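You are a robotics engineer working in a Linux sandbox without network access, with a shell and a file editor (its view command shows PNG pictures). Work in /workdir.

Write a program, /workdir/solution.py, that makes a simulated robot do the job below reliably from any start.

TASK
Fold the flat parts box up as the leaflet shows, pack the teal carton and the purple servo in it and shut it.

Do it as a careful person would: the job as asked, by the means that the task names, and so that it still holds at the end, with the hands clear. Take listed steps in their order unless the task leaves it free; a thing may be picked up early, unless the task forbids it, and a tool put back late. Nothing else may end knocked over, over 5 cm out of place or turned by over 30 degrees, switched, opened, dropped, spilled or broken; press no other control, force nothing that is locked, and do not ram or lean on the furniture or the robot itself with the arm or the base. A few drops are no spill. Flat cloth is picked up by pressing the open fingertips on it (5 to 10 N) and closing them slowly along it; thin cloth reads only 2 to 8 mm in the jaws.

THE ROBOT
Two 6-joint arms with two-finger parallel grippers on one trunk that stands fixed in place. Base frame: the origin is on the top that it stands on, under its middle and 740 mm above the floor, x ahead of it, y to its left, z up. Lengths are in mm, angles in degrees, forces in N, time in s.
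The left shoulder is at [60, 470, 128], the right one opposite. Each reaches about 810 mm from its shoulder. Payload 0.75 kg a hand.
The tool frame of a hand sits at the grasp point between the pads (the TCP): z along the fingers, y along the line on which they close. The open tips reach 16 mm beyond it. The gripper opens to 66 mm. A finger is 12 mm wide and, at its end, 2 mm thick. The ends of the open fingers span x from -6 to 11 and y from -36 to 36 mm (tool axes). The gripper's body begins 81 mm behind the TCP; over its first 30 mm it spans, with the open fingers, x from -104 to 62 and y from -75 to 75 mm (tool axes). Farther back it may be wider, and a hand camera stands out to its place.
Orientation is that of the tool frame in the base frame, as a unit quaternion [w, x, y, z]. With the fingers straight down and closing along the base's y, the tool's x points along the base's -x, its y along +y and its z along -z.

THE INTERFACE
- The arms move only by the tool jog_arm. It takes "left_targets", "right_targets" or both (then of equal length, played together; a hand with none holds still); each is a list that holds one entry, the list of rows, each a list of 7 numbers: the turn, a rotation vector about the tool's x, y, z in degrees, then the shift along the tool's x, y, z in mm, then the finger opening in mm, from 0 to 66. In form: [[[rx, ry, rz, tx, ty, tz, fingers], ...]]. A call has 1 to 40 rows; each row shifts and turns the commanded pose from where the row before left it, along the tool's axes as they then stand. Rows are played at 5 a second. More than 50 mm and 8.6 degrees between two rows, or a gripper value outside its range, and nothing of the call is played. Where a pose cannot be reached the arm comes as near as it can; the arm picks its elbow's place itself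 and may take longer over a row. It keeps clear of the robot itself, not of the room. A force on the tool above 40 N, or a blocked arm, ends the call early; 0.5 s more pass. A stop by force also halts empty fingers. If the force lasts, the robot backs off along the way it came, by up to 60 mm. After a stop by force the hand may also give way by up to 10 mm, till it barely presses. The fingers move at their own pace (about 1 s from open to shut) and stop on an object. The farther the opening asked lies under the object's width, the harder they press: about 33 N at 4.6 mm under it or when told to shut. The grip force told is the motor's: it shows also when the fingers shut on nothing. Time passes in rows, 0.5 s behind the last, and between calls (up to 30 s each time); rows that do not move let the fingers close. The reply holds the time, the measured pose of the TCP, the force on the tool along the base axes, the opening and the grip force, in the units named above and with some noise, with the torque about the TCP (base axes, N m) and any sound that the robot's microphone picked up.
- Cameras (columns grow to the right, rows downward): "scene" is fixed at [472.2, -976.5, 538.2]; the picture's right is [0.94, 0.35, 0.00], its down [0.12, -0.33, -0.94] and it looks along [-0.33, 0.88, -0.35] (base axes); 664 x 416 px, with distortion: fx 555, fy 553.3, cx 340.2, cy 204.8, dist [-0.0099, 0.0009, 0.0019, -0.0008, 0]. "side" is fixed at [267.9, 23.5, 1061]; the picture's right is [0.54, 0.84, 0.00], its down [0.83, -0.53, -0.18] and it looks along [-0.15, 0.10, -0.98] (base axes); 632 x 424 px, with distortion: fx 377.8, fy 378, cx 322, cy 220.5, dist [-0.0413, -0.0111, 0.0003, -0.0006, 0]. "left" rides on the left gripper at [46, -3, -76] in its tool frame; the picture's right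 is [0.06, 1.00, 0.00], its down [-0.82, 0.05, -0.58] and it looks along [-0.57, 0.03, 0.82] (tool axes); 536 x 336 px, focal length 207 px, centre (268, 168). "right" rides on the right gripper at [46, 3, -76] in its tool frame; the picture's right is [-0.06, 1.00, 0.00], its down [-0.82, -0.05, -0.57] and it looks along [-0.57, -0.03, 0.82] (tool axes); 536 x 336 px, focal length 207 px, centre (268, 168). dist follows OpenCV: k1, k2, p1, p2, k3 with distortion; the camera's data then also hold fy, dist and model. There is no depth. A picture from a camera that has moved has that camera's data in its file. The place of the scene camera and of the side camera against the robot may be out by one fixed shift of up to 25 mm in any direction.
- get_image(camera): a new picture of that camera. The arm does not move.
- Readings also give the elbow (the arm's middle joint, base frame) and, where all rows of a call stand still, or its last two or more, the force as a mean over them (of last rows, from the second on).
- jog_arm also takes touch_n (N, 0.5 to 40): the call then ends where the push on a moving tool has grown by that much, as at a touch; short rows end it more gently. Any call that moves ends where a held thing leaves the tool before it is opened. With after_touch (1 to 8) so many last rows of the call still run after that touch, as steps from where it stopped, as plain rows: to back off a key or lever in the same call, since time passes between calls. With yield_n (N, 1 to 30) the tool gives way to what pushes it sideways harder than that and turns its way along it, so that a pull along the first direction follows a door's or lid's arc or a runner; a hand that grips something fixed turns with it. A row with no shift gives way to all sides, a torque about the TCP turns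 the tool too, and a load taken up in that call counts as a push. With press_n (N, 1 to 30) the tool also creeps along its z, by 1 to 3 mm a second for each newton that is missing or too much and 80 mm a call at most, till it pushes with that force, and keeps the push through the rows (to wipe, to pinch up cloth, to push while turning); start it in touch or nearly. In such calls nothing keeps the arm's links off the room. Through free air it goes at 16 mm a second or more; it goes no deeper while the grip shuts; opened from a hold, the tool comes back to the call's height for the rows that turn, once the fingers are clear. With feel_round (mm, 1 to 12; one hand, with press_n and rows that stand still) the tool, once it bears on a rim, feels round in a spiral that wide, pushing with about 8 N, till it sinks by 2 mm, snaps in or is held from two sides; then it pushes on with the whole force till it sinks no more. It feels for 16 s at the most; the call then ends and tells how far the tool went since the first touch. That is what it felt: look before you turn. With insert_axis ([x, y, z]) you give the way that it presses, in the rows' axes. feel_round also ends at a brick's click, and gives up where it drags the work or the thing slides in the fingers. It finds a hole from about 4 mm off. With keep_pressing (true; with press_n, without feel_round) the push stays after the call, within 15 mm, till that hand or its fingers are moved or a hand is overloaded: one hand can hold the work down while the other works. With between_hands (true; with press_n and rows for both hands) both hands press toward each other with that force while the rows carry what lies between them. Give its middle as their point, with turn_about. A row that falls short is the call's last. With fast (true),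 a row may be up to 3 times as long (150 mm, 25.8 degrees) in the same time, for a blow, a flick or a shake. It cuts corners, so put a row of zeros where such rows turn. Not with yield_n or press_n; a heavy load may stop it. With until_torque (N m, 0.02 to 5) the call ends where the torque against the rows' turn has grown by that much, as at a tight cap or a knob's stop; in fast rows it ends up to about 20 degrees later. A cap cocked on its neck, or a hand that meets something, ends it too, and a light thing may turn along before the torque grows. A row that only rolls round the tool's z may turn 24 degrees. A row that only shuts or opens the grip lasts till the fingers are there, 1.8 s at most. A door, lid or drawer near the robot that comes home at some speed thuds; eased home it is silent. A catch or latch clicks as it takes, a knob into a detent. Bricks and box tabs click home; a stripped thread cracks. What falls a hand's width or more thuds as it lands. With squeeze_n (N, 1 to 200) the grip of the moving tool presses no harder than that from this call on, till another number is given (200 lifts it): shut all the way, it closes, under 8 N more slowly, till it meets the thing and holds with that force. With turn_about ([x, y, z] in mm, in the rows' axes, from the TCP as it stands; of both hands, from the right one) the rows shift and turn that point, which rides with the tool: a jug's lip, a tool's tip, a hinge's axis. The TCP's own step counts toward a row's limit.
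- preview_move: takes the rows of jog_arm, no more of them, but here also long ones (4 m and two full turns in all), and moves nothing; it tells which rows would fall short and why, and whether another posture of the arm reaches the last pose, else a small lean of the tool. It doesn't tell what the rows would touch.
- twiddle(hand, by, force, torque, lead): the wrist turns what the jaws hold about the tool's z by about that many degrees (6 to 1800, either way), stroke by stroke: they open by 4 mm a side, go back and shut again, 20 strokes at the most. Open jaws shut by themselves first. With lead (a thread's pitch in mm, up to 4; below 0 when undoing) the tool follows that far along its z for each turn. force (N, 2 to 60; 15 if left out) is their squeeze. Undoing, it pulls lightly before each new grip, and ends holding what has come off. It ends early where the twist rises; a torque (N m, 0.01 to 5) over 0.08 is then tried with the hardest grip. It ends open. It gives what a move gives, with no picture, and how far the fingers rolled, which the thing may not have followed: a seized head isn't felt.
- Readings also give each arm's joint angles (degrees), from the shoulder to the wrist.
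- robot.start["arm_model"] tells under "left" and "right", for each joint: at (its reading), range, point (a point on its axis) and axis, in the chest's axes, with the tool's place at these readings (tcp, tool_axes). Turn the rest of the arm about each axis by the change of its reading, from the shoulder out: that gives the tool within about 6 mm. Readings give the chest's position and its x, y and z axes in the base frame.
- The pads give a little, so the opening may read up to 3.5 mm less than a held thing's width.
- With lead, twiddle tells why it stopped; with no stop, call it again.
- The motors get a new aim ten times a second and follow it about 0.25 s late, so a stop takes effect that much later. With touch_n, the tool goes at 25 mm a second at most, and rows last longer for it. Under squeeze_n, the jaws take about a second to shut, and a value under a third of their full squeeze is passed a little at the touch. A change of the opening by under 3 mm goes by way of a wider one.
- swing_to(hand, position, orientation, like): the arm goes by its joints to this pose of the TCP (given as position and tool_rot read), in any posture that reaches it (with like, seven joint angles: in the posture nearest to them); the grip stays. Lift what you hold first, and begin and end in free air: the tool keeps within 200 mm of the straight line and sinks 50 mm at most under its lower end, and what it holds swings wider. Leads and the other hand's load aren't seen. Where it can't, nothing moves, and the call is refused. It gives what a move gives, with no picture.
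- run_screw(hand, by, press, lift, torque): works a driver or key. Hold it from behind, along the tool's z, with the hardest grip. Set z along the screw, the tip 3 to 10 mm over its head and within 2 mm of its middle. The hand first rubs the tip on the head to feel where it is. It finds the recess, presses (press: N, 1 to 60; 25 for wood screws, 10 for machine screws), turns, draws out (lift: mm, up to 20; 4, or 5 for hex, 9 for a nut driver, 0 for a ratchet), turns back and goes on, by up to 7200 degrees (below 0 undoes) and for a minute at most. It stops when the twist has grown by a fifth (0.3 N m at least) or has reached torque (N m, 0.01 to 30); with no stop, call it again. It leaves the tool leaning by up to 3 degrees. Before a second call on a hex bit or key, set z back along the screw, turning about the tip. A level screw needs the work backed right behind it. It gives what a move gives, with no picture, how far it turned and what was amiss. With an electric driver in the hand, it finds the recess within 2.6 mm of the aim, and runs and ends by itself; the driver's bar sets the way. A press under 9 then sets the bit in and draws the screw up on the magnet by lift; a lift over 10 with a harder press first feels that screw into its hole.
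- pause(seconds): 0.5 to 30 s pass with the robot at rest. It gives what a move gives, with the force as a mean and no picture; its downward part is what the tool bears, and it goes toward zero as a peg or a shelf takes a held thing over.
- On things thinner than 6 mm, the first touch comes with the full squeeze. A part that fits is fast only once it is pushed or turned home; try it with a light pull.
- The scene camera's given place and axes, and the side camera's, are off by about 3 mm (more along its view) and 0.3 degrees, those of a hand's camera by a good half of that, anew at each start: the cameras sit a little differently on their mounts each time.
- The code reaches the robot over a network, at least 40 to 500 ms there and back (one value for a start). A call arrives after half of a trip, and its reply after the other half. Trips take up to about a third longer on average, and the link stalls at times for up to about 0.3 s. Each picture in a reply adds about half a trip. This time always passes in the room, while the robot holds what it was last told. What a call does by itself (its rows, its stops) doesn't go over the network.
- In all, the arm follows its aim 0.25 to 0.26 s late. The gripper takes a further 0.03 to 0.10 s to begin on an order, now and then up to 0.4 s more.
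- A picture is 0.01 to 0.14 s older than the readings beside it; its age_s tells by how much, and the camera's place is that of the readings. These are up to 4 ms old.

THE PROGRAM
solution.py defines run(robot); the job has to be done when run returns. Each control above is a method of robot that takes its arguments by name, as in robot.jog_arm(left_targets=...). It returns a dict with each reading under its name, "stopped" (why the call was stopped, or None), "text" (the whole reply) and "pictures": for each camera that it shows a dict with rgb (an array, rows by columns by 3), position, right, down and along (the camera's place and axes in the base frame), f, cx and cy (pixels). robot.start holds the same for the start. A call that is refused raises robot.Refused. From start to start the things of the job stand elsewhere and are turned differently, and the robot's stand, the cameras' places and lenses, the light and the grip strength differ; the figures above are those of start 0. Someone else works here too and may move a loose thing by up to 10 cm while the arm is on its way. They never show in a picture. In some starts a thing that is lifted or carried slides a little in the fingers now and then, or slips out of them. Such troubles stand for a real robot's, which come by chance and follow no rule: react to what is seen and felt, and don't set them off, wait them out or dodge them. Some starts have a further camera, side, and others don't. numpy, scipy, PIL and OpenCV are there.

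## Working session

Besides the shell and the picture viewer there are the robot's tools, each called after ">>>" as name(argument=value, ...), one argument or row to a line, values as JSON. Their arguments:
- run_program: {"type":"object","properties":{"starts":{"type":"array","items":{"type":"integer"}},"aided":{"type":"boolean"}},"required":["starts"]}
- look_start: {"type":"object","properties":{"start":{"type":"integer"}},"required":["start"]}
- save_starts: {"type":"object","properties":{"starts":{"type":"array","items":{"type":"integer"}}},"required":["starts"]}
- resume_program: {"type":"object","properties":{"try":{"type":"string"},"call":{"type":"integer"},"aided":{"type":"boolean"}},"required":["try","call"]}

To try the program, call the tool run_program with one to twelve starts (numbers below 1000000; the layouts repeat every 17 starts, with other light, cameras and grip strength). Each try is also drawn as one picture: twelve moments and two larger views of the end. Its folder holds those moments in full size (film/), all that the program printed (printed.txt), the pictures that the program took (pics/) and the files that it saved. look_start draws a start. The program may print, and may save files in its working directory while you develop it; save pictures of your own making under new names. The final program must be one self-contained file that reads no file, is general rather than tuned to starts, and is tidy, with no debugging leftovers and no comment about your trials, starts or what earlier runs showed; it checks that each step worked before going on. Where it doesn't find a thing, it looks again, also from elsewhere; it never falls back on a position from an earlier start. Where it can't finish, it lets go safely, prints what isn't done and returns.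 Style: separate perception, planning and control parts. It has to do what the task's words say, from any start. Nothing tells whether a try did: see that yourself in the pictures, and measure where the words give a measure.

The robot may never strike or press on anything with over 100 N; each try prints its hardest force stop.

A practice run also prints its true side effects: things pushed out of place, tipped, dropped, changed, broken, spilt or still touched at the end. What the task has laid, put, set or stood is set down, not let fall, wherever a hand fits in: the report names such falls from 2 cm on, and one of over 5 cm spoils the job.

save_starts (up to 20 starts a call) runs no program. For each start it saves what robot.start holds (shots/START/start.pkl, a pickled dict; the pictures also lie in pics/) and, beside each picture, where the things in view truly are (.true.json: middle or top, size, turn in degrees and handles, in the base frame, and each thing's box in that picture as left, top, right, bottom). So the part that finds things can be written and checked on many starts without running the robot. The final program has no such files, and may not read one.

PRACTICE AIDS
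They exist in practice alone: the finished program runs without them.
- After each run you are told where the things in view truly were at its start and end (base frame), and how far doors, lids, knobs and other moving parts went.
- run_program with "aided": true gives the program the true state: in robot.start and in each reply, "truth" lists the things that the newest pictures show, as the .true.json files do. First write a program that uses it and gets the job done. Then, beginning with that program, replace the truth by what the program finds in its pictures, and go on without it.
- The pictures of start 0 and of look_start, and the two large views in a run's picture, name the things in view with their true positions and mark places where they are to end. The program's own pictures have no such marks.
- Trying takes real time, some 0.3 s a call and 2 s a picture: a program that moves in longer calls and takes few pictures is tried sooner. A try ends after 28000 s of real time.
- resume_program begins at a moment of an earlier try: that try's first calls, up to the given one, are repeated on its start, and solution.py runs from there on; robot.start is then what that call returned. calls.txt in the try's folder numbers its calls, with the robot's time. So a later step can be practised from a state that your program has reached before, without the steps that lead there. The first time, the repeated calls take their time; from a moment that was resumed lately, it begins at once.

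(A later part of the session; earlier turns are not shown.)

>>> run_program(
  starts=[68,69,71,75,76,77,79,82],
  aided=true,
)

```text
start 68: the program ran to its end; ended at 718 s after 475 calls; force stops 1, the hardest at 45 N; side effects: post box left side is still touched; picture: runs/073_start68/film.png
truly, at the start (base frame, mm): flat parts box middle [28.0, 209.0, 2.0], turned -16.0 degrees; teal carton middle [113.0, -177.0, 8.0], turned -47.0 degrees; flat parts box inside top [28.0, 210.0, 3.0], turned -16.0 degrees; purple servo middle [115.0, -29.0, 10.0], turned -61.0 degrees; flat parts box right front ear middle [115.0, 72.0, 2.0], turned to -0.0 degrees (shut 90.0, open 0.0); flat parts box right side middle [144.0, 176.0, 2.0], turned to -0.0 degrees (shut 90.0, open 0.0); flat parts box right lid wing middle [192.0, 391.0, 2.0], turned to 0.0 degrees (shut 90.0, open 0.0); flat parts box right back ear middle [173.0, 280.0, 2.0], turned to 0.0 degrees (shut 90.0, open 0.0); flat parts box lid middle [86.0, 417.0, 2.0], turned to 0.0 degrees (shut 90.0, open 0.0); flat parts box lid flap middle [113.0, 514.0, 2.0], turned to 0.0 degrees (shut 90.0, open 0.0); flat parts box front wall middle [-2.0, 102.0, 2.0], turned to -0.0 degrees (shut 90.0, open 0.0); flat parts box wall top middle [-11.0, 71.0, 2.0], turned to -0.0 degrees (shut 90.0, open 0.0); flat parts box inner wall middle [-20.0, 40.0, 2.0], turned to -0.0 degrees (shut 90.0, open 0.0); flat parts box back wall middle [57.0, 315.0, 2.0], turned to -0.0 degrees (shut 90.0, open 0.0); flat parts box left lid wing middle [-19.0, 450.0, 2.0], turned to 0.0 degrees (shut 90.0, open 0.0); flat parts box left back ear middle [-60.0, 345.0, 2.0], turned to 0.0 degrees (shut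 90.0, open 0.0)
truly, at the end (base frame, mm): flat parts box middle [157.0, 111.0, 2.0], turned -2.0 degrees; teal carton middle [113.0, -177.0, 8.0], turned -47.0 degrees; flat parts box inside top [157.0, 113.0, 3.0], turned -2.0 degrees; purple servo middle [32.0, -175.0, 10.0], turned -91.0 degrees; flat parts box left side middle [65.0, 114.0, 31.0], turned to 88.9 degrees (shut 90.0, open 0.0); flat parts box left back ear middle [97.0, 190.0, 31.0], turned to 92.0 degrees (shut 90.0, open 0.0); flat parts box inner wall middle [152.0, -26.0, 48.0], turned to 33.0 degrees (shut 90.0, open 0.0); flat parts box left front ear middle [92.0, 34.0, 31.0], turned to 87.6 degrees (shut 90.0, open 0.0); flat parts box right front ear middle [217.0, 27.0, 31.0], turned to 83.9 degrees (shut 90.0, open 0.0); flat parts box front wall middle [153.0, 1.0, 8.0], turned to 12.0 degrees (shut 90.0, open 0.0); flat parts box wall top middle [152.0, -29.0, 17.0], turned to 53.6 degrees (shut 90.0, open 0.0); flat parts box back wall middle [161.0, 222.0, 2.0], turned to 0.1 degrees (shut 90.0, open 0.0); flat parts box right side middle [249.0, 108.0, 31.0], turned to 89.6 degrees (shut 90.0, open 0.0); flat parts box right back ear middle [222.0, 188.0, 31.0], turned to 88.2 degrees (shut 90.0, open 0.0); flat parts box left lid wing middle [55.0, 334.0, 2.0], turned to 0.8 degrees (shut 90.0, open 0.0); flat parts box lid middle [164.0, 327.0, 2.0], turned to -0.1 degrees (shut 90.0, open 0.0)
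truly, parts that move: flat parts box right front ear turns from 90 (shut) to 0 (open) degrees: -0 at the start, -76.2 to 150.1 on the way, 83.9 at the end; flat parts box right side turns from 90 (shut) to 0 (open) degrees: -0 at the start, -0 to 160.4 on the way, 89.6 at the end; flat parts box right lid wing turns from 90 (shut) to 0 (open) degrees: 0 at the start, 0 to 0 on the way, -0 at the end; flat parts box right back ear turns from 90 (shut) to 0 (open) degrees: 0 at the start, -76.1 to 158.5 on the way, 88.2 at the end; flat parts box lid turns from 90 (shut) to 0 (open) degrees: 0 at the start, -0.4 to 0.5 on the way, -0.1 at the end; flat parts box lid flap turns from 90 (shut) to 0 (open) degrees: 0 at the start, 0 to 0 on the way, 0 at the end; flat parts box front wall turns from 90 (shut) to 0 (open) degrees: -0 at the start, -0.2 to 90.8 on the way, 12 at the end; flat parts box wall top turns from 90 (shut) to 0 (open) degrees: -0 at the start, -0 to 134.7 on the way, 53.6 at the end

start 69: the program ran to its end; ended at 707 s after 454 calls; force stops 5, the hardest at 45 N; side effects: post box is still touched; picture: runs/073_start69/film.png
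truly, at the start (base frame, mm): flat parts box middle [151.0, -194.0, 2.0], turned 153.0 degrees; teal carton middle [103.0, 222.0, 8.0], turned -6.0 degrees; flat parts box inside top [150.0, -195.0, 3.0], turned 153.0 degrees; purple servo middle [8.0, 257.0, 10.0], turned 93.0 degrees; box leaflet middle [451.0, -183.0, 133.0], turned -107.0 degrees; flat parts box left side middle [258.0, -249.0, 2.0], turned to 0.0 degrees (shut 90.0, open 0.0); flat parts box left front ear middle [307.0, -153.0, 2.0], turned to -0.0 degrees (shut 90.0, open 0.0); red t-shirt middle [337.0, 297.0, 40.0]; flat parts box left back ear middle [209.0, -344.0, 2.0], turned to 0.0 degrees (shut 90.0, open 0.0); flat parts box inner wall middle [231.0, -38.0, 2.0], turned to -0.0 degrees (shut 90.0, open 0.0); white basket middle [325.0, 315.0, 30.0], turned -90.0 degrees; flat parts box wall top middle [216.0, -66.0, 2.0], turned to -0.0 degrees (shut 90.0, open 0.0); flat parts box front wall middle [201.0, -95.0, 2.0], turned to -0.0 degrees (shut 90.0, open 0.0); flat parts box left lid wing middle [148.0, -439.0, 2.0], turned to 0.0 degrees (shut 90.0, open 0.0); flat parts box back wall middle [100.0, -292.0, 2.0], turned to -0.0 degrees (shut 90.0, open 0.0); flat parts box right front ear middle [93.0, -43.0, 2.0], turned to -0.0 degrees (shut 90.0, open 0.0)
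truly, at the end (base frame, mm): flat parts box middle [161.0, -36.0, 2.0], turned 180.0 degrees; teal carton middle [103.0, 222.0, 8.0], turned -6.0 degrees; flat parts box inside top [161.0, -37.0, 3.0], turned 180.0 degrees; purple servo middle [8.0, 257.0, 10.0], turned 93.0 degrees; flat parts box inner wall middle [162.0, 39.0, 32.0], turned to 100.1 degrees (shut 90.0, open 0.0); flat parts box front wall middle [162.0, 46.0, 31.0], turned to 89.6 degrees (shut 90.0, open 0.0); flat parts box wall top middle [162.0, 43.0, 60.0], turned to 79.1 degrees (shut 90.0, open 0.0); flat parts box left front ear middle [223.0, 42.0, 30.0], turned to 89.6 degrees (shut 90.0, open 0.0); flat parts box left side middle [252.0, -36.0, 31.0], turned to 91.3 degrees (shut 90.0, open 0.0); flat parts box right front ear middle [100.0, 43.0, 31.0], turned to 89.6 degrees (shut 90.0, open 0.0); flat parts box right side middle [70.0, -35.0, 31.0], turned to 89.8 degrees (shut 90.0, open 0.0); flat parts box lid flap middle [159.0, -348.0, 47.0], turned to 0.6 degrees (shut 90.0, open 0.0); flat parts box left back ear middle [222.0, -114.0, 30.0], turned to 91.0 degrees (shut 90.0, open 0.0); flat parts box right back ear middle [98.0, -112.0, 31.0], turned to 92.7 degrees (shut 90.0, open 0.0); flat parts box back wall middle [160.0, -146.0, 8.0], turned to 13.1 degrees (shut 90.0, open 0.0); flat parts box lid middle [160.0, -249.0, 29.0], turned to -2.6 degrees (shut 90.0, open 0.0)
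truly, parts that move: flat parts box left side turns from 90 (shut) to 0 (open) degrees: 0 at the start, 0 to 161.6 on the way, 91.3 at the end; flat parts box left front ear turns from 90 (shut) to 0 (open) degrees: -0 at the start, -78.9 to 155.3 on the way, 89.6 at the end; flat parts box left back ear turns from 90 (shut) to 0 (open) degrees: 0 at the start, -78.9 to 167.1 on the way, 91 at the end; flat parts box inner wall turns from 90 (shut) to 0 (open) degrees: -0 at the start, -0 to 109.2 on the way, 100.1 at the end; flat parts box wall top turns from 90 (shut) to 0 (open) degrees: -0 at the start, -0 to 97.2 on the way, 79.1 at the end; flat parts box front wall turns from 90 (shut) to 0 (open) degrees: -0 at the start, -0 to 90.8 on the way, 89.6 at the end; flat parts box left lid wing turns from 90 (shut) to 0 (open) degrees: 0 at the start, 0 to 0.5 on the way, 0.5 at the end; flat parts box back wall turns from 90 (shut) to 0 (open) degrees: -0 at the start, -3.4 to 81.2 on the way, 13.1 at the end

start 71: the program ran to its end; ended at 659 s after 494 calls; force stops 5, the hardest at 52 N; side effects: post box right side is still touched; picture: runs/073_start71/film.png
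truly, at the start (base frame, mm): flat parts box middle [133.0, -195.0, 2.0], turned 160.0 degrees; teal carton middle [143.0, 92.0, 8.0], turned -37.0 degrees; flat parts box inside top [132.0, -196.0, 3.0], turned 160.0 degrees; purple servo middle [19.0, 197.0, 10.0], turned 6.0 degrees; flat parts box inner wall middle [193.0, -30.0, 2.0], turned to -0.0 degrees (shut 90.0, open 0.0); box leaflet middle [416.0, -168.0, 133.0], turned -95.0 degrees; flat parts box wall top middle [182.0, -60.0, 2.0], turned to -0.0 degrees (shut 90.0, open 0.0); flat parts box left front ear middle [283.0, -135.0, 2.0], turned to -0.0 degrees (shut 90.0, open 0.0); flat parts box front wall middle [171.0, -90.0, 2.0], turned to -0.0 degrees (shut 90.0, open 0.0); red t-shirt middle [337.0, 197.0, 40.0]; flat parts box left side middle [246.0, -236.0, 2.0], turned to 0.0 degrees (shut 90.0, open 0.0); flat parts box right front ear middle [57.0, -52.0, 2.0], turned to -0.0 degrees (shut 90.0, open 0.0); flat parts box left back ear middle [209.0, -337.0, 2.0], turned to 0.0 degrees (shut 90.0, open 0.0); white basket middle [325.0, 215.0, 30.0], turned -90.0 degrees; flat parts box left lid wing middle [161.0, -438.0, 2.0], turned to 0.0 degrees (shut 90.0, open 0.0); flat parts box right side middle [20.0, -153.0, 2.0], turned to -0.0 degrees (shut 90.0, open 0.0)
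truly, at the end (base frame, mm): flat parts box middle [158.0, -118.0, 2.0], turned -180.0 degrees; teal carton middle [88.0, 274.0, 8.0], turned -89.0 degrees; flat parts box inside top [158.0, -120.0, 4.0], turned -180.0 degrees; purple servo middle [19.0, 197.0, 10.0], turned 6.0 degrees; flat parts box right side middle [67.0, -118.0, 31.0], turned to 90.4 degrees (shut 90.0, open 0.0); flat parts box inner wall middle [158.0, -14.0, 62.0], turned to 72.1 degrees (shut 90.0, open 0.0); flat parts box right back ear middle [97.0, -196.0, 32.0], turned to 89.7 degrees (shut 90.0, open 0.0); flat parts box wall top middle [158.0, 9.0, 43.0], turned to 33.0 degrees (shut 90.0, open 0.0); flat parts box front wall middle [158.0, -14.0, 20.0], turned to 41.0 degrees (shut 90.0, open 0.0); flat parts box left front ear middle [220.0, -38.0, 30.0], turned to 87.4 degrees (shut 90.0, open 0.0); flat parts box right front ear middle [96.0, -38.0, 30.0], turned to 86.9 degrees (shut 90.0, open 0.0); flat parts box back wall middle [159.0, -229.0, 3.0], turned to -0.8 degrees (shut 90.0, open 0.0); flat parts box left side middle [249.0, -117.0, 31.0], turned to 90.8 degrees (shut 90.0, open 0.0); flat parts box left back ear middle [220.0, -197.0, 32.0], turned to 88.0 degrees (shut 90.0, open 0.0); flat parts box right lid wing middle [50.0, -338.0, 3.0], turned to 0.9 degrees (shut 90.0, open 0.0); flat parts box lid middle [160.0, -334.0, 2.0], turned to -0.0 degrees (shut 90.0, open 0.0)
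truly, parts that move: flat parts box inner wall turns from 90 (shut) to 0 (open) degrees: -0 at the start, -0 to 123.2 on the way, 72.1 at the end; flat parts box wall top turns from 90 (shut) to 0 (open) degrees: -0 at the start, -0 to 97.6 on the way, 33 at the end; flat parts box left front ear turns from 90 (shut) to 0 (open) degrees: -0 at the start, -78.9 to 145.9 on the way, 87.4 at the end; flat parts box front wall turns from 90 (shut) to 0 (open) degrees: -0 at the start, -0 to 90.5 on the way, 41 at the end; flat parts box left side turns from 90 (shut) to 0 (open) degrees: 0 at the start, 0 to 161.5 on the way, 90.8 at the end; flat parts box right front ear turns from 90 (shut) to 0 (open) degrees: -0 at the start, -54.8 to 144.9 on the way, 86.9 at the end; flat parts box left back ear turns from 90 (shut) to 0 (open) degrees: 0 at the start, -78.9 to 161.1 on the way, 88 at the end; flat parts box left lid wing turns from 90 (shut) to 0 (open) degrees: 0 at the start, 0 to 0.2 on the way, 0.2 at the end

start 75: the program ran to its end; ended at 893 s after 489 calls; force stops 3, the hardest at 53 N; side effects: post box lid is still touched; picture: runs/073_start75/film.png
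truly, at the start (base frame, mm): flat parts box middle [85.0, -233.0, 2.0], turned 165.0 degrees; teal carton middle [14.0, 109.0, 8.0], turned -81.0 degrees; flat parts box inside top [85.0, -234.0, 3.0], turned 165.0 degrees; purple servo middle [157.0, 244.0, 10.0], turned -11.0 degrees; box leaflet middle [411.0, -149.0, 133.0], turned -88.0 degrees; flat parts box left front ear middle [229.0, -159.0, 2.0], turned to -0.0 degrees (shut 90.0, open 0.0); flat parts box inner wall middle [129.0, -63.0, 2.0], turned to -0.0 degrees (shut 90.0, open 0.0); flat parts box wall top middle [121.0, -94.0, 2.0], turned to -0.0 degrees (shut 90.0, open 0.0); flat parts box front wall middle [113.0, -125.0, 2.0], turned to -0.0 degrees (shut 90.0, open 0.0); red t-shirt middle [337.0, 247.0, 40.0]; white basket middle [325.0, 265.0, 30.0], turned -90.0 degrees; flat parts box left side middle [202.0, -263.0, 2.0], turned to -0.0 degrees (shut 90.0, open 0.0); flat parts box left back ear middle [175.0, -367.0, 2.0], turned to 0.0 degrees (shut 90.0, open 0.0); folded blue t-shirt middle [320.0, -678.0, 31.0], turned -89.0 degrees; folded blue t-shirt middle [328.0, -673.0, 10.0], turned -91.0 degrees; flat parts box right front ear middle [-4.0, -98.0, 2.0], turned to -0.0 degrees (shut 90.0, open 0.0)
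truly, at the end (base frame, mm): flat parts box middle [159.0, -13.0, 2.0], turned 178.0 degrees; teal carton middle [127.0, -2.0, 11.0], turned -2.0 degrees; flat parts box inside top [159.0, -15.0, 3.0], turned 178.0 degrees; purple servo middle [203.0, -3.0, 13.0], turned -4.0 degrees; flat parts box back wall middle [156.0, -105.0, 29.0], turned to 70.1 degrees (shut 90.0, open 0.0); flat parts box lid middle [157.0, -76.0, 122.0], turned to 50.1 degrees (shut 90.0, open 0.0); flat parts box lid flap middle [159.0, -13.0, 190.0], turned to 55.1 degrees (shut 90.0, open 0.0); flat parts box right back ear middle [94.0, -88.0, 31.0], turned to 92.1 degrees (shut 90.0, open 0.0); flat parts box wall top middle [162.0, 65.0, 60.0], turned to 81.3 degrees (shut 90.0, open 0.0); flat parts box right lid wing middle [67.0, -52.0, 114.0], turned to 80.2 degrees (shut 90.0, open 0.0); flat parts box left back ear middle [218.0, -93.0, 30.0], turned to 90.0 degrees (shut 90.0, open 0.0); flat parts box inner wall middle [162.0, 61.0, 32.0], turned to 97.9 degrees (shut 90.0, open 0.0); flat parts box front wall middle [162.0, 69.0, 31.0], turned to 89.6 degrees (shut 90.0, open 0.0); flat parts box right front ear middle [100.0, 67.0, 31.0], turned to 89.6 degrees (shut 90.0, open 0.0); flat parts box right side middle [68.0, -10.0, 31.0], turned to 90.0 degrees (shut 90.0, open 0.0); flat parts box left lid wing middle [250.0, -59.0, 114.0], turned to 76.4 degrees (shut 90.0, open 0.0)
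truly, parts that move: flat parts box left front ear turns from 90 (shut) to 0 (open) degrees: -0 at the start, -78.9 to 154.6 on the way, 89.6 at the end; flat parts box inner wall turns from 90 (shut) to 0 (open) degrees: -0 at the start, -0 to 108.3 on the way, 97.9 at the end; flat parts box wall top turns from 90 (shut) to 0 (open) degrees: -0 at the start, -0 to 98.2 on the way, 81.3 at the end; flat parts box front wall turns from 90 (shut) to 0 (open) degrees: -0 at the start, -0.1 to 90.5 on the way, 89.6 at the end; flat parts box left side turns from 90 (shut) to 0 (open) degrees: -0 at the start, -0 to 161.8 on the way, 91.1 at the end; flat parts box left back ear turns from 90 (shut) to 0 (open) degrees: 0 at the start, -78.9 to 162.3 on the way, 90 at the end; flat parts box right front ear turns from 90 (shut) to 0 (open) degrees: -0 at the start, -43.3 to 158.2 on the way, 89.6 at the end; flat parts box back wall turns from 90 (shut) to 0 (open) degrees: -0 at the start, -3.2 to 90.4 on the way, 70.1 at the end

start 76: the program ran to its end; ended at 651 s after 393 calls; force stops 1, the hardest at 40 N; side effects: post box right side is still touched; picture: runs/073_start76/film.png
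truly, at the start (base frame, mm): flat parts box middle [158.0, -139.0, 2.0], turned 165.0 degrees; teal carton middle [0.0, 168.0, 8.0], turned 103.0 degrees; flat parts box inside top [158.0, -140.0, 3.0], turned 165.0 degrees; purple servo middle [161.0, 150.0, 10.0], turned -47.0 degrees; flat parts box left front ear middle [302.0, -65.0, 2.0], turned to -0.0 degrees (shut 90.0, open 0.0); red t-shirt middle [337.0, 247.0, 40.0]; flat parts box front wall middle [186.0, -32.0, 2.0], turned to -0.0 degrees (shut 90.0, open 0.0); flat parts box wall top middle [194.0, 0.0, 2.0], turned to -0.0 degrees (shut 90.0, open 0.0); flat parts box left side middle [275.0, -169.0, 2.0], turned to 0.0 degrees (shut 90.0, open 0.0); box leaflet middle [460.0, -190.0, 133.0], turned -84.0 degrees; flat parts box inner wall middle [202.0, 31.0, 2.0], turned to -0.0 degrees (shut 90.0, open 0.0); white basket middle [325.0, 265.0, 30.0], turned -90.0 degrees; flat parts box left back ear middle [248.0, -273.0, 2.0], turned to 0.0 degrees (shut 90.0, open 0.0); flat parts box right front ear middle [69.0, -4.0, 2.0], turned to -0.0 degrees (shut 90.0, open 0.0); flat parts box back wall middle [130.0, -246.0, 2.0], turned to -0.0 degrees (shut 90.0, open 0.0); flat parts box right side middle [42.0, -108.0, 2.0], turned to -0.0 degrees (shut 90.0, open 0.0)
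truly, at the end (base frame, mm): flat parts box middle [154.0, -107.0, 2.0], turned -178.0 degrees; teal carton middle [0.0, 168.0, 8.0], turned 103.0 degrees; flat parts box inside top [154.0, -108.0, 3.0], turned -178.0 degrees; purple servo middle [161.0, 150.0, 10.0], turned -47.0 degrees; flat parts box right side middle [62.0, -110.0, 31.0], turned to 89.1 degrees (shut 90.0, open 0.0); flat parts box inner wall middle [150.0, -9.0, 72.0], turned to 64.7 degrees (shut 90.0, open 0.0); flat parts box right back ear middle [95.0, -189.0, 32.0], turned to 86.5 degrees (shut 90.0, open 0.0); flat parts box wall top middle [150.0, 12.0, 50.0], turned to 23.9 degrees (shut 90.0, open 0.0); flat parts box front wall middle [150.0, -7.0, 24.0], turned to 51.1 degrees (shut 90.0, open 0.0); flat parts box right front ear middle [89.0, -29.0, 31.0], turned to 86.6 degrees (shut 90.0, open 0.0); flat parts box left front ear middle [212.0, -25.0, 30.0], turned to 88.4 degrees (shut 90.0, open 0.0); flat parts box back wall middle [159.0, -217.0, 2.0], turned to -0.5 degrees (shut 90.0, open 0.0); flat parts box left side middle [245.0, -103.0, 31.0], turned to 91.4 degrees (shut 90.0, open 0.0); flat parts box left back ear middle [219.0, -183.0, 30.0], turned to 89.3 degrees (shut 90.0, open 0.0); flat parts box right lid wing middle [53.0, -331.0, 2.0], turned to 1.0 degrees (shut 90.0, open 0.0); flat parts box lid middle [163.0, -323.0, 2.0], turned to 0.1 degrees (shut 90.0, open 0.0)
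truly, parts that move: flat parts box left front ear turns from 90 (shut) to 0 (open) degrees: -0 at the start, -77.7 to 152.7 on the way, 88.4 at the end; flat parts box front wall turns from 90 (shut) to 0 (open) degrees: -0 at the start, -0 to 90.5 on the way, 51.1 at the end; flat parts box wall top turns from 90 (shut) to 0 (open) degrees: -0 at the start, -0 to 97.5 on the way, 23.9 at the end; flat parts box left side turns from 90 (shut) to 0 (open) degrees: 0 at the start, 0 to 160.9 on the way, 91.4 at the end; flat parts box inner wall turns from 90 (shut) to 0 (open) degrees: -0 at the start, -0 to 116.5 on the way, 64.7 at the end; flat parts box left back ear turns from 90 (shut) to 0 (open) degrees: 0 at the start, -77.7 to 160.7 on the way, 89.3 at the end; flat parts box right front ear turns from 90 (shut) to 0 (open) degrees: -0 at the start, -70.8 to 147.7 on the way, 86.6 at the end; flat parts box back wall turns from 90 (shut) to 0 (open) degrees: -0 at the start, -2.6 to 0.7 on the way, -0.5 at the end

start 77: the program ran to its end; ended at 666 s after 476 calls; force stops 2, the hardest at 51 N; side effects: post box right side is still touched; picture: runs/073_start77/film.png
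truly, at the start (base frame, mm): flat parts box middle [96.0, -182.0, 2.0], turned 155.0 degrees; teal carton middle [53.0, 169.0, 8.0], turned -158.0 degrees; flat parts box inside top [95.0, -184.0, 3.0], turned 155.0 degrees; purple servo middle [104.0, 89.0, 10.0], turned 180.0 degrees; white basket middle [325.0, 215.0, 30.0], turned -90.0 degrees; red t-shirt middle [337.0, 197.0, 40.0]; box leaflet middle [445.0, -191.0, 133.0], turned -86.0 degrees; flat parts box left back ear middle [159.0, -331.0, 2.0], turned to 0.0 degrees (shut 90.0, open 0.0); flat parts box left lid wing middle [101.0, -428.0, 2.0], turned to 0.0 degrees (shut 90.0, open 0.0); flat parts box left side middle [205.0, -234.0, 2.0], turned to -0.0 degrees (shut 90.0, open 0.0); folded blue t-shirt middle [320.0, -728.0, 31.0], turned -89.0 degrees; folded blue t-shirt middle [329.0, -723.0, 10.0], turned -91.0 degrees; flat parts box left front ear middle [251.0, -137.0, 2.0], turned to -0.0 degrees (shut 90.0, open 0.0)
truly, at the end (base frame, mm): flat parts box middle [153.0, -119.0, 2.0], turned -177.0 degrees; teal carton middle [53.0, 169.0, 8.0], turned -158.0 degrees; flat parts box inside top [153.0, -121.0, 3.0], turned -177.0 degrees; purple servo middle [97.0, 275.0, 10.0], turned 96.0 degrees; flat parts box right side middle [62.0, -123.0, 31.0], turned to 89.2 degrees (shut 90.0, open 0.0); flat parts box right back ear middle [95.0, -203.0, 31.0], turned to 85.4 degrees (shut 90.0, open 0.0); flat parts box left front ear middle [211.0, -35.0, 30.0], turned to 84.0 degrees (shut 90.0, open 0.0); flat parts box front wall middle [148.0, -9.0, 3.0], turned to 3.2 degrees (shut 90.0, open 0.0); flat parts box inner wall middle [146.0, 40.0, 34.0], turned to -2.4 degrees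 (shut 90.0, open 0.0); flat parts box wall top middle [147.0, 22.0, 8.0], turned to 55.3 degrees (shut 90.0, open 0.0); flat parts box right front ear middle [75.0, -21.0, 31.0], turned to 36.9 degrees (shut 90.0, open 0.0); flat parts box back wall middle [158.0, -230.0, 2.0], turned to 0.0 degrees (shut 90.0, open 0.0); flat parts box left side middle [244.0, -115.0, 31.0], turned to 91.7 degrees (shut 90.0, open 0.0); flat parts box left back ear middle [218.0, -196.0, 30.0], turned to 87.5 degrees (shut 90.0, open 0.0); flat parts box right lid wing middle [54.0, -344.0, 2.0], turned to 0.6 degrees (shut 90.0, open 0.0); flat parts box lid middle [163.0, -335.0, 2.0], turned to -0.0 degrees (shut 90.0, open 0.0)
truly, parts that move: flat parts box left back ear turns from 90 (shut) to 0 (open) degrees: 0 at the start, -73.1 to 159.4 on the way, 87.5 at the end; flat parts box left lid wing turns from 90 (shut) to 0 (open) degrees: 0 at the start, 0 to 0.2 on the way, 0.2 at the end; flat parts box left side turns from 90 (shut) to 0 (open) degrees: -0 at the start, -0 to 160.8 on the way, 91.7 at the end; flat parts box left front ear turns from 90 (shut) to 0 (open) degrees: -0 at the start, -72.8 to 151.8 on the way, 84 at the end; flat parts box back wall turns from 90 (shut) to 0 (open) degrees: -0 at the start, -2.3 to 0.3 on the way, 0 at the end; flat parts box front wall turns from 90 (shut) to 0 (open) degrees: -0 at the start, -0.1 to 90.5 on the way, 3.2 at the end; flat parts box right side turns from 90 (shut) to 0 (open) degrees: -0 at the start, -0 to 153.9 on the way, 89.2 at the end; flat parts box lid turns from 90 (shut) to 0 (open) degrees: -0 at the start, -0.4 to 0.5 on the way, -0 at the end

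start 79: the program ran to its end; ended at 696 s after 445 calls; force stops 4, the hardest at 44 N; side effects: post box right side is still touched; picture: runs/073_start79/film.png
truly, at the start (base frame, mm): flat parts box middle [43.0, -183.0, 2.0], turned 154.0 degrees; teal carton middle [48.0, 259.0, 8.0], turned -149.0 degrees; flat parts box inside top [42.0, -184.0, 3.0], turned 154.0 degrees; purple servo middle [77.0, 79.0, 10.0], turned 63.0 degrees; box leaflet middle [411.0, -232.0, 133.0], turned -102.0 degrees; flat parts box left back ear middle [104.0, -332.0, 2.0], turned to 0.0 degrees (shut 90.0, open 0.0); flat parts box left side middle [151.0, -236.0, 2.0], turned to -0.0 degrees (shut 90.0, open 0.0); flat parts box left front ear middle [199.0, -139.0, 2.0], turned to -0.0 degrees (shut 90.0, open 0.0); red t-shirt middle [287.0, 197.0, 40.0]; white basket middle [275.0, 215.0, 30.0], turned -90.0 degrees; flat parts box back wall middle [-6.0, -282.0, 2.0], turned to -0.0 degrees (shut 90.0, open 0.0); flat parts box lid middle [-52.0, -377.0, 2.0], turned to -0.0 degrees (shut 90.0, open 0.0); flat parts box front wall middle [92.0, -83.0, 2.0], turned to -0.0 degrees (shut 90.0, open 0.0); folded blue t-shirt middle [270.0, -728.0, 31.0], turned -89.0 degrees; folded blue t-shirt middle [279.0, -723.0, 10.0], turned -91.0 degrees; flat parts box wall top middle [106.0, -54.0, 2.0], turned to -0.0 degrees (shut 90.0, open 0.0)
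truly, at the end (base frame, mm): flat parts box middle [156.0, -125.0, 2.0], turned -178.0 degrees; teal carton middle [48.0, 259.0, 8.0], turned -149.0 degrees; flat parts box inside top [156.0, -126.0, 3.0], turned -178.0 degrees; purple servo middle [28.0, 178.0, 10.0], turned -86.0 degrees; flat parts box right side middle [64.0, -128.0, 31.0], turned to 88.7 degrees (shut 90.0, open 0.0); flat parts box right back ear middle [96.0, -205.0, 31.0], turned to 90.0 degrees (shut 90.0, open 0.0); flat parts box inner wall middle [151.0, -4.0, 45.0], turned to 41.5 degrees (shut 90.0, open 0.0); flat parts box right front ear middle [90.0, -45.0, 31.0], turned to 82.7 degrees (shut 90.0, open 0.0); flat parts box left front ear middle [215.0, -43.0, 31.0], turned to 87.0 degrees (shut 90.0, open 0.0); flat parts box front wall middle [151.0, -15.0, 9.0], turned to 14.2 degrees (shut 90.0, open 0.0); flat parts box wall top middle [150.0, 13.0, 19.0], turned to 72.5 degrees (shut 90.0, open 0.0); flat parts box back wall middle [160.0, -235.0, 2.0], turned to -0.2 degrees (shut 90.0, open 0.0); flat parts box left side middle [247.0, -121.0, 31.0], turned to 89.6 degrees (shut 90.0, open 0.0); flat parts box left back ear middle [221.0, -199.0, 31.0], turned to 93.3 degrees (shut 90.0, open 0.0); flat parts box right lid wing middle [55.0, -349.0, 2.0], turned to 0.6 degrees (shut 90.0, open 0.0); flat parts box lid middle [165.0, -341.0, 2.0], turned to 0.2 degrees (shut 90.0, open 0.0)
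truly, parts that move: flat parts box left back ear turns from 90 (shut) to 0 (open) degrees: 0 at the start, -73.9 to 167.5 on the way, 93.3 at the end; flat parts box left side turns from 90 (shut) to 0 (open) degrees: -0 at the start, -0 to 161.1 on the way, 89.6 at the end; flat parts box left front ear turns from 90 (shut) to 0 (open) degrees: -0 at the start, -73.6 to 154.1 on the way, 87 at the end; flat parts box back wall turns from 90 (shut) to 0 (open) degrees: -0 at the start, -3.3 to 0.3 on the way, -0.2 at the end; flat parts box lid turns from 90 (shut) to 0 (open) degrees: -0 at the start, -0.3 to 0.5 on the way, 0.2 at the end; flat parts box front wall turns from 90 (shut) to 0 (open) degrees: -0 at the start, -0 to 90.5 on the way, 14.2 at the end; flat parts box wall top turns from 90 (shut) to 0 (open) degrees: -0 at the start, -0 to 121.4 on the way, 72.5 at the end; flat parts box inner wall turns from 90 (shut) to 0 (open) degrees: -0 at the start, -0 to 76.5 on the way, 41.5 at the end

start 82: the program ran to its end; ended at 889 s after 487 calls; force stops 5, the hardest at 52 N; side effects: post box lid is still touched; picture: runs/073_start82/film.png
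truly, at the start (base frame, mm): flat parts box middle [39.0, 161.0, 2.0], turned -5.0 degrees; teal carton middle [147.0, -150.0, 8.0], turned -164.0 degrees; flat parts box inside top [39.0, 163.0, 3.0], turned -5.0 degrees; purple servo middle [22.0, -170.0, 10.0], turned 24.0 degrees; flat parts box right lid wing middle [166.0, 371.0, 2.0], turned to 0.0 degrees (shut 90.0, open 0.0); flat parts box right back ear middle [168.0, 258.0, 2.0], turned to 0.0 degrees (shut 90.0, open 0.0); flat parts box lid middle [57.0, 376.0, 2.0], turned to 0.0 degrees (shut 90.0, open 0.0); flat parts box back wall middle [48.0, 271.0, 2.0], turned to -0.0 degrees (shut 90.0, open 0.0); flat parts box right side middle [159.0, 151.0, 2.0], turned to -0.0 degrees (shut 90.0, open 0.0); flat parts box left lid wing middle [-52.0, 389.0, 2.0], turned to 0.0 degrees (shut 90.0, open 0.0)
truly, at the end (base frame, mm): flat parts box middle [193.0, -37.0, 2.0], turned 22.0 degrees; teal carton middle [177.0, -55.0, 11.0], turned -157.0 degrees; flat parts box inside top [192.0, -35.0, 3.0], turned 22.0 degrees; purple servo middle [247.0, -20.0, 13.0], turned -68.0 degrees; flat parts box lid middle [139.0, 94.0, 105.0], turned to 54.5 degrees (shut 90.0, open 0.0); flat parts box back wall middle [152.0, 62.0, 15.0], turned to 28.5 degrees (shut 90.0, open 0.0); flat parts box lid flap middle [144.0, 82.0, 190.0], turned to 75.2 degrees (shut 90.0, open 0.0); flat parts box right lid wing middle [231.0, 109.0, 111.0], turned to 80.3 degrees (shut 90.0, open 0.0); flat parts box right back ear middle [219.0, 60.0, 30.0], turned to 86.7 degrees (shut 90.0, open 0.0); flat parts box left lid wing middle [63.0, 40.0, 111.0], turned to 80.8 degrees (shut 90.0, open 0.0); flat parts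 box left back ear middle [106.0, 10.0, 31.0], turned to 93.4 degrees (shut 90.0, open 0.0); flat parts box right side middle [277.0, -2.0, 31.0], turned to 91.0 degrees (shut 90.0, open 0.0); flat parts box left side middle [108.0, -72.0, 31.0], turned to 89.7 degrees (shut 90.0, open 0.0); flat parts box wall top middle [222.0, -110.0, 60.0], turned to 80.2 degrees (shut 90.0, open 0.0); flat parts box inner wall middle [221.0, -106.0, 32.0], turned to 99.0 degrees (shut 90.0, open 0.0); flat parts box front wall middle [224.0, -113.0, 31.0], turned to 89.6 degrees (shut 90.0, open 0.0)
truly, parts that move: flat parts box right lid wing turns from 90 (shut) to 0 (open) degrees: 0 at the start, 0 to 143.2 on the way, 80.3 at the end; flat parts box right back ear turns from 90 (shut) to 0 (open) degrees: 0 at the start, -78.3 to 155.8 on the way, 86.7 at the end; flat parts box lid turns from 90 (shut) to 0 (open) degrees: 0 at the start, -1 to 91 on the way, 54.5 at the end; flat parts box back wall turns from 90 (shut) to 0 (open) degrees: -0 at the start, -3.7 to 91.2 on the way, 28.5 at the end; flat parts box right side turns from 90 (shut) to 0 (open) degrees: -0 at the start, -0 to 161 on the way, 91 at the end; flat parts box left lid wing turns from 90 (shut) to 0 (open) degrees: 0 at the start, -1.5 to 138.8 on the way, 80.8 at the end; flat parts box right front ear turns from 90 (shut) to 0 (open) degrees: -0 at the start, -78.3 to 152.5 on the way, 89.6 at the end; flat parts box left back ear turns from 90 (shut) to 0 (open) degrees: 0 at the start, -48.7 to 168.4 on the way, 93.4 at the end
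```

```bash
cd /workdir; for r in runs/073*; do echo "# $r: $(grep "==\|UNF\|SNAG" $r/log.txt | sed 's/== //; s/ call / /; s/fold_//' | tr '\n' ';')"; done
```

```text
# runs/073_start68: survey 0 t0;clear_work_place 4 t7;sides 23 t45;back_ears 195 t316;front_ears 217 t361;front 262 t436;advance 290 t482;tuck_inner_wall 300 t500;UNFINISHED the tabs of the inner wall are not home;
# runs/073_start69: survey 0 t0;clear_work_place 4 t7;sides 5 t17;back_ears 236 t341;front_ears 255 t378;front 300 t449;advance 328 t491;tuck_inner_wall 337 t508;tip_tray 378 t557;raise_back_wall 436 t673;  SNAG the right hand could not get to its place;  SNAG the right hand could not get to its place;  SNAG the right hand could not get to its place;UNFINISHED the lid does not rise: the right hand could not get to its place;
# runs/073_start71: survey 0 t0;clear_work_place 4 t7;sides 23 t43;back_ears 223 t314;front_ears 244 t352;front 290 t421;advance 318 t463;tuck_inner_wall 327 t479;UNFINISHED the tabs of the inner wall are not home;
# runs/073_start75: survey 0 t0;clear_work_place 4 t7;sides 23 t44;back_ears 184 t311;front_ears 206 t356;front 249 t435;advance 277 t483;tuck_inner_wall 287 t502;tip_tray 328 t556;raise_back_wall 350 t604;wings 371 t657;pack 394 t728;bend_flap 433 t792;lower_lid 453 t836;tuck_flap 464 t850;  SNAG the left hand was held up on its way;  SNAG the left hand was held up on its way;UNFINISHED the flap is not tucked in: the left hand was held up on its way;
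# runs/073_start76: survey 0 t0;clear_work_place 4 t7;sides 9 t26;back_ears 151 t280;front_ears 170 t324;front 216 t407;advance 244 t458;tuck_inner_wall 254 t478;UNFINISHED the tabs of the inner wall are not home;
# runs/073_start77: survey 0 t0;clear_work_place 4 t7;sides 25 t51;back_ears 184 t283;front_ears 206 t322;front 248 t386;advance 276 t430;tuck_inner_wall 286 t447;UNFINISHED the tabs of the inner wall are not home;
# runs/073_start79: survey 0 t0;clear_work_place 4 t7;sides 22 t50;back_ears 169 t291;front_ears 190 t334;front 237 t413;advance 265 t461;tuck_inner_wall 276 t480;UNFINISHED the tabs of the inner wall are not home;
# runs/073_start82: survey 0 t0;clear_work_place 4 t7;sides 7 t24;back_ears 102 t194;front_ears 121 t237;front 183 t342;advance 211 t390;tuck_inner_wall 221 t410;tip_tray 265 t467;raise_back_wall 287 t515;wings 308 t568;pack 332 t645;bend_flap 372 t710;lower_lid 392 t755;tuck_flap 404 t771;shut_lid 438 t818;UNFINISHED the lid is not shut;
```

```bash
cd /workdir; for s in 68 79 77; do W=150 N=32 dev/C 073_start$s "fold_front "; done
```

```text
# 073_start68
== fold_front call 262 t436
 L43l 34/84 (180 207 -1) T(182 203 -2)
 >grip_s1575 t452 front=0 top=0 inner=0 (-97 30 23) F(1 -5 5) g2 lean(-0 10) T(175 204 2 -1 0)
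 carried (-0 11 21)
 L44r 32/88 (158 187 1) T(159 183 0)
 >raise_1610 t473 front=26 top=11 inner=10 (4 -132 60) F(-3 -13 -1) g66 lean(-0 -26) T(159 183 2 1 0)
 >raise_1612 t480 front=91 top=14 inner=11 (4 -40 99) F(-3 -19 -1) g66 lean(-0 -25) T(159 183 2 1 0)
 L46r 48/107 (156 185 2) T(159 183 1) front=48/46[15] top=1/7
== advance call 290 t482
 carried (0 14 24)
 L47r 49/106 (160 121 1) T(159 119 0) top=1/7
== tuck_inner_wall call 300 t500
 L48r 75/152 (160 122 -0) T(158 116 -1)
 >tip_in1676 t519 front=90 top=70 inner=16 (2 -81 58) F(-1 -13 6) g55 lean(-0 -19) T(158 116 2 0 0)
 >close_1686 t521 front=90 top=94 inner=32 (-4 -78 35) F(1 3 8) g58 lean(-1 -15) T(158 116 2 0 0)
 >close_1694 t524 front=90 top=98 inner=48 (-2 -73 24) F(-3 -9 3) g39 lean(-0 -7) T(158 114 2 -1 0)
 >close_1697 t525 front=90 top=98 inner=54 (1 -71 16) F(-4 -11 2) g35 lean(-0 -3) T(158 114 2 -1 0)
 >close_1697 t527 front=90 top=97 inner=58 (3 -71 6) F(-2 -4 6) g34 lean(-0 -1) T(158 115 2 0 0)
 >close_1697 t529 front=89 top=94 inner=53 (2 -70 6) F(-1 -9 7) g38 lean(-0 -1) T(158 113 2 -1 0)
 >close_1701 t532 front=88 top=76 inner=76 (-1 -75 6) F(2 18 -0) g34 lean(-0 -1) T(156 110 2 -2 0)
 >close_1704 t534 front=88 top=76 inner=76 (-1 -76 6) F(-0 8 1) g34 lean(-0 -1) T(156 109 2 -3 0)
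 choose [('(28 72)', '(90 81 101)'), ('(25 54)', '(51 31 66)'), ('(24 53)', '(50 53 44)')]
 L50r LOST 25/173 (158 117 -1) T(156 109 -3) front=51/90 top=55/81 inner=41/101
 L51r LOST 31/190 (158 117 -1) T(156 109 -3) front=51/90 top=55/81 inner=41/101
 L52r 55/207 (146 83 -1) T(156 109 -3) front=51/71 top=55/83 inner=41/103
 L53r 32/153 (148 86 -2) T(156 109 -3) front=51/71 top=55/83 inner=41/103
 >seat_t1730 t570 front=41 top=87 inner=34 (-0 -78 48) F(1 -4 24) g65 lean(-0 -10) T(156 110 2 -3 0)
 L54r LOST 19/157 (148 86 -2) T(156 110 -3) front=40/71 top=55/83 inner=41/103
 L55r 33/162 (144 76 -2) T(156 110 -3) front=40/69 top=55/83 inner=41/103
 L56r 42/200 (145 74 -2) T(156 110 -3) front=40/69 top=55/84 inner=41/104
 >seat_t1730 t592 front=-0 top=135 inner=47 (22 -84 1) F(1 2 22) g65 lean(-0 -11) T(157 110 2 -2 0)
 L57r LOST 25/193 (145 74 -2) T(157 110 -2) front=14/69 top=69/84 inner=41/104
# 073_start79
== fold_front call 237 t413
 >grip_s1575 t430 front=0 top=0 inner=0 (97 29 25) F(0 -1 7) g2 lean(0 10) T(162 -208 2 174 0)
 carried (-0 -3 21)
 L39l 37/98 (162 -193 178) T(157 -200 178)
 >raise_1610 t451 front=16 top=28 inner=12 (-5 -133 60) F(2 -17 -1) g66 lean(0 -25) T(157 -200 2 179 0)
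 >raise_1612 t458 front=90 top=21 inner=6 (-4 -38 98) F(3 -23 -3) g66 lean(0 -25) T(157 -200 2 179 0)
 L41l 44/92 (166 -192 182) T(157 -200 179) front=47/49[16] top=12/7
== advance call 265 t461
 carried (0 -14 27)
 L42l 50/108 (161 -127 181) T(158 -133 -180) top=12/7
== tuck_inner_wall call 276 t480
 L43l 67/134 (161 -127 181) T(157 -131 -179) top=12/4
 >tip_in1676 t500 front=90 top=70 inner=17 (-2 -82 57) F(2 -17 5) g56 lean(0 -19) T(157 -131 2 -180 0)
 >close_1686 t504 front=90 top=94 inner=30 (4 -77 36) F(-2 4 8) g58 lean(0 -15) T(157 -131 2 -180 0)
 >close_1694 t506 front=90 top=98 inner=50 (2 -74 24) F(2 -13 3) g38 lean(-0 -7) T(157 -130 2 -179 0)
 >close_1697 t508 front=89 top=97 inner=57 (1 -72 13) F(2 -11 -0) g44 lean(-0 -2) T(157 -129 2 -179 1)
 >close_1697 t510 front=89 top=96 inner=55 (1 -71 9) F(4 -16 1) g35 lean(-0 -1) T(157 -129 2 -179 0)
 >close_1697 t512 front=89 top=96 inner=56 (0 -70 6) F(3 -18 7) g36 lean(-0 -0) T(157 -129 2 -179 0)
 >close_1701 t516 front=89 top=88 inner=76 (-0 -76 6) F(-1 9 2) g24 lean(0 -1) T(157 -130 2 -179 0)
 >close_1704 t518 front=89 top=88 inner=76 (-0 -76 6) F(-2 20 5) g24 lean(0 -1) T(157 -129 2 -179 0)
 choose [('(23 68)', '(90 80 100)'), ('(23 46)', '(51 33 67)'), ('(23 46)', '(49 55 46)')]
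 L45l LOST 26/169 (165 -124 183) T(155 -125 -177) front=51/90 top=56/80 inner=42/100
 L46l LOST 29/178 (165 -124 183) T(155 -125 -177) front=51/90 top=56/80 inner=42/100
 L47l 49/178 (164 -124 183) T(155 -125 -177) front=51/112 top=56/81 inner=42/100
 L48l 38/161 (163 -124 183) T(155 -125 -177) front=51/114 top=56/83 inner=42/99
 >seat_t1730 t555 front=49 top=68 inner=52 (-0 -74 62) F(-1 8 28) g66 lean(-0 -12) T(155 -125 1 -177 0)
 L49l 34/136 (163 -122 182) T(155 -125 -177) front=45/114 top=56/83 inner=42/100
 >seat_t1730 t568 front=38 top=71 inner=53 (24 -74 61) F(0 7 27) g66 lean(-0 -12) T(155 -125 1 -177 0)
 L50l 39/155 (163 -122 182) T(155 -125 -177) front=42/113 top=56/83 inner=42/99
 >seat_t1730 t582 front=34 top=71 inner=54 (-20 -75 61) F(-2 7 26) g66 lean(0 -12) T(155 -125 1 -178 0)
 L51l 29/112 (162 -124 182) T(155 -125 -178) front=40/113 top=56/83 inner=42/99
 !352 stopped in row 2 (left hand): the force on the tool passed i
# 073_start77
== fold_front call 248 t386
 >grip_s1575 t401 front=-0 top=0 inner=0 (99 28 24) F(-2 -1 6) g2 lean(0 10) T(181 -197 2 177 0)
 carried (1 -8 22)
 L43l 30/83 (158 -191 181) T(156 -187 -179)
 >raise_1610 t421 front=14 top=30 inner=12 (-4 -132 58) F(1 -16 -1) g66 lean(1 -24) T(156 -187 2 -180 0)
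 >raise_1612 t427 front=90 top=24 inner=6 (-3 -38 96) F(2 -21 -2) g66 lean(1 -24) T(156 -187 2 180 0)
 L45l 50/100 (155 -190 179) T(156 -187 180) front=47/49[16] top=13/7
== advance call 276 t430
 carried (2 -12 26)
 L46l 52/108 (161 -126 180) T(156 -123 -179) top=13/7
== tuck_inner_wall call 286 t447
 L47l 68/137 (160 -126 181) T(156 -122 -179) front=44/48 top=12/6
 >tip_in1676 t466 front=90 top=70 inner=19 (-2 -82 58) F(3 -16 7) g55 lean(1 -18) T(156 -121 2 -179 0)
 >close_1686 t468 front=90 top=97 inner=33 (1 -77 36) F(-0 3 8) g59 lean(1 -14) T(156 -121 2 -179 0)
 >close_1694 t470 front=90 top=97 inner=57 (1 -75 22) F(3 -11 2) g38 lean(1 -6) T(156 -119 2 -179 0)
 >close_1697 t471 front=90 top=97 inner=60 (-0 -72 16) F(2 -13 2) g35 lean(0 -2) T(156 -119 2 -179 0)
 >close_1697 t472 front=90 top=97 inner=61 (-1 -70 6) F(3 -14 1) g35 lean(1 -0) T(156 -119 2 -179 0)
 >close_1697 t473 front=90 top=97 inner=61 (-1 -70 5) F(-0 -1 3) g35 lean(1 -0) T(156 -119 2 -179 0)
 >close_1701 t477 front=89 top=75 inner=96 (1 -77 5) F(-2 16 7) g18 lean(1 -0) T(155 -117 2 -178 0)
 >close_1704 t478 front=89 top=73 inner=99 (1 -78 5) F(-1 11 5) g17 lean(1 -0) T(155 -117 2 -178 0)
 choose [('(15 58)', '(90 80 100)'), ('(22 43)', '(53 40 71)'), ('(22 44)', '(52 57 55)')]
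 L49l 45/101 (157 -123 180) T(155 -116 -178) front=51/52 top=56/57 inner=56/54
 >tip_in1676 t496 front=80 top=56 inner=56 (-1 -67 54) F(2 -14 -0) g43 lean(1 -16) T(156 -117 2 -178 0)
 >close_1686 t501 front=70 top=37 inner=82 (-0 -73 46) F(-1 12 24) g60 lean(1 -18) T(155 -117 1 -178 0)
 >close_1686 t509 front=47 top=128 inner=-18 (-1 -76 57) F(1 -7 35) g60 lean(1 -15) T(155 -117 1 -178 0)
 >close_1686 t515 front=55 top=129 inner=-24 (-1 -70 61) F(-1 -0 41) g58 lean(1 -16) T(155 -118 1 -178 0)
 choose [('(39 87)', '(90 80 100)'), ('(36 69)', '(52 22 59)'), ('(36 68)', '(51 52 29)')]
 L51l 36/184 (156 -147 180) T(155 -118 -179) front=51/90 top=69/80 inner=7/100
 >seat_t1730 t537 front=36 top=69 inner=7 (9 -71 28) F(-2 15 25) g65 lean(1 -11) T(154 -121 2 -178 0)
 L52l 45/165 (152 -126 179) T(153 -118 -178) tilt1 front=40/90 top=68/80 inner=7/100
 >seat_t1730 t551 front=10 top=68 inner=7 (24 -71 62) F(-0 12 23) g66 lean(1 -11) T(152 -115 3 -177 1)
 L53l 55/169 (151 -126 181) T(153 -117 -177) tilt1 front=4/90 top=67/80 inner=6/100
```

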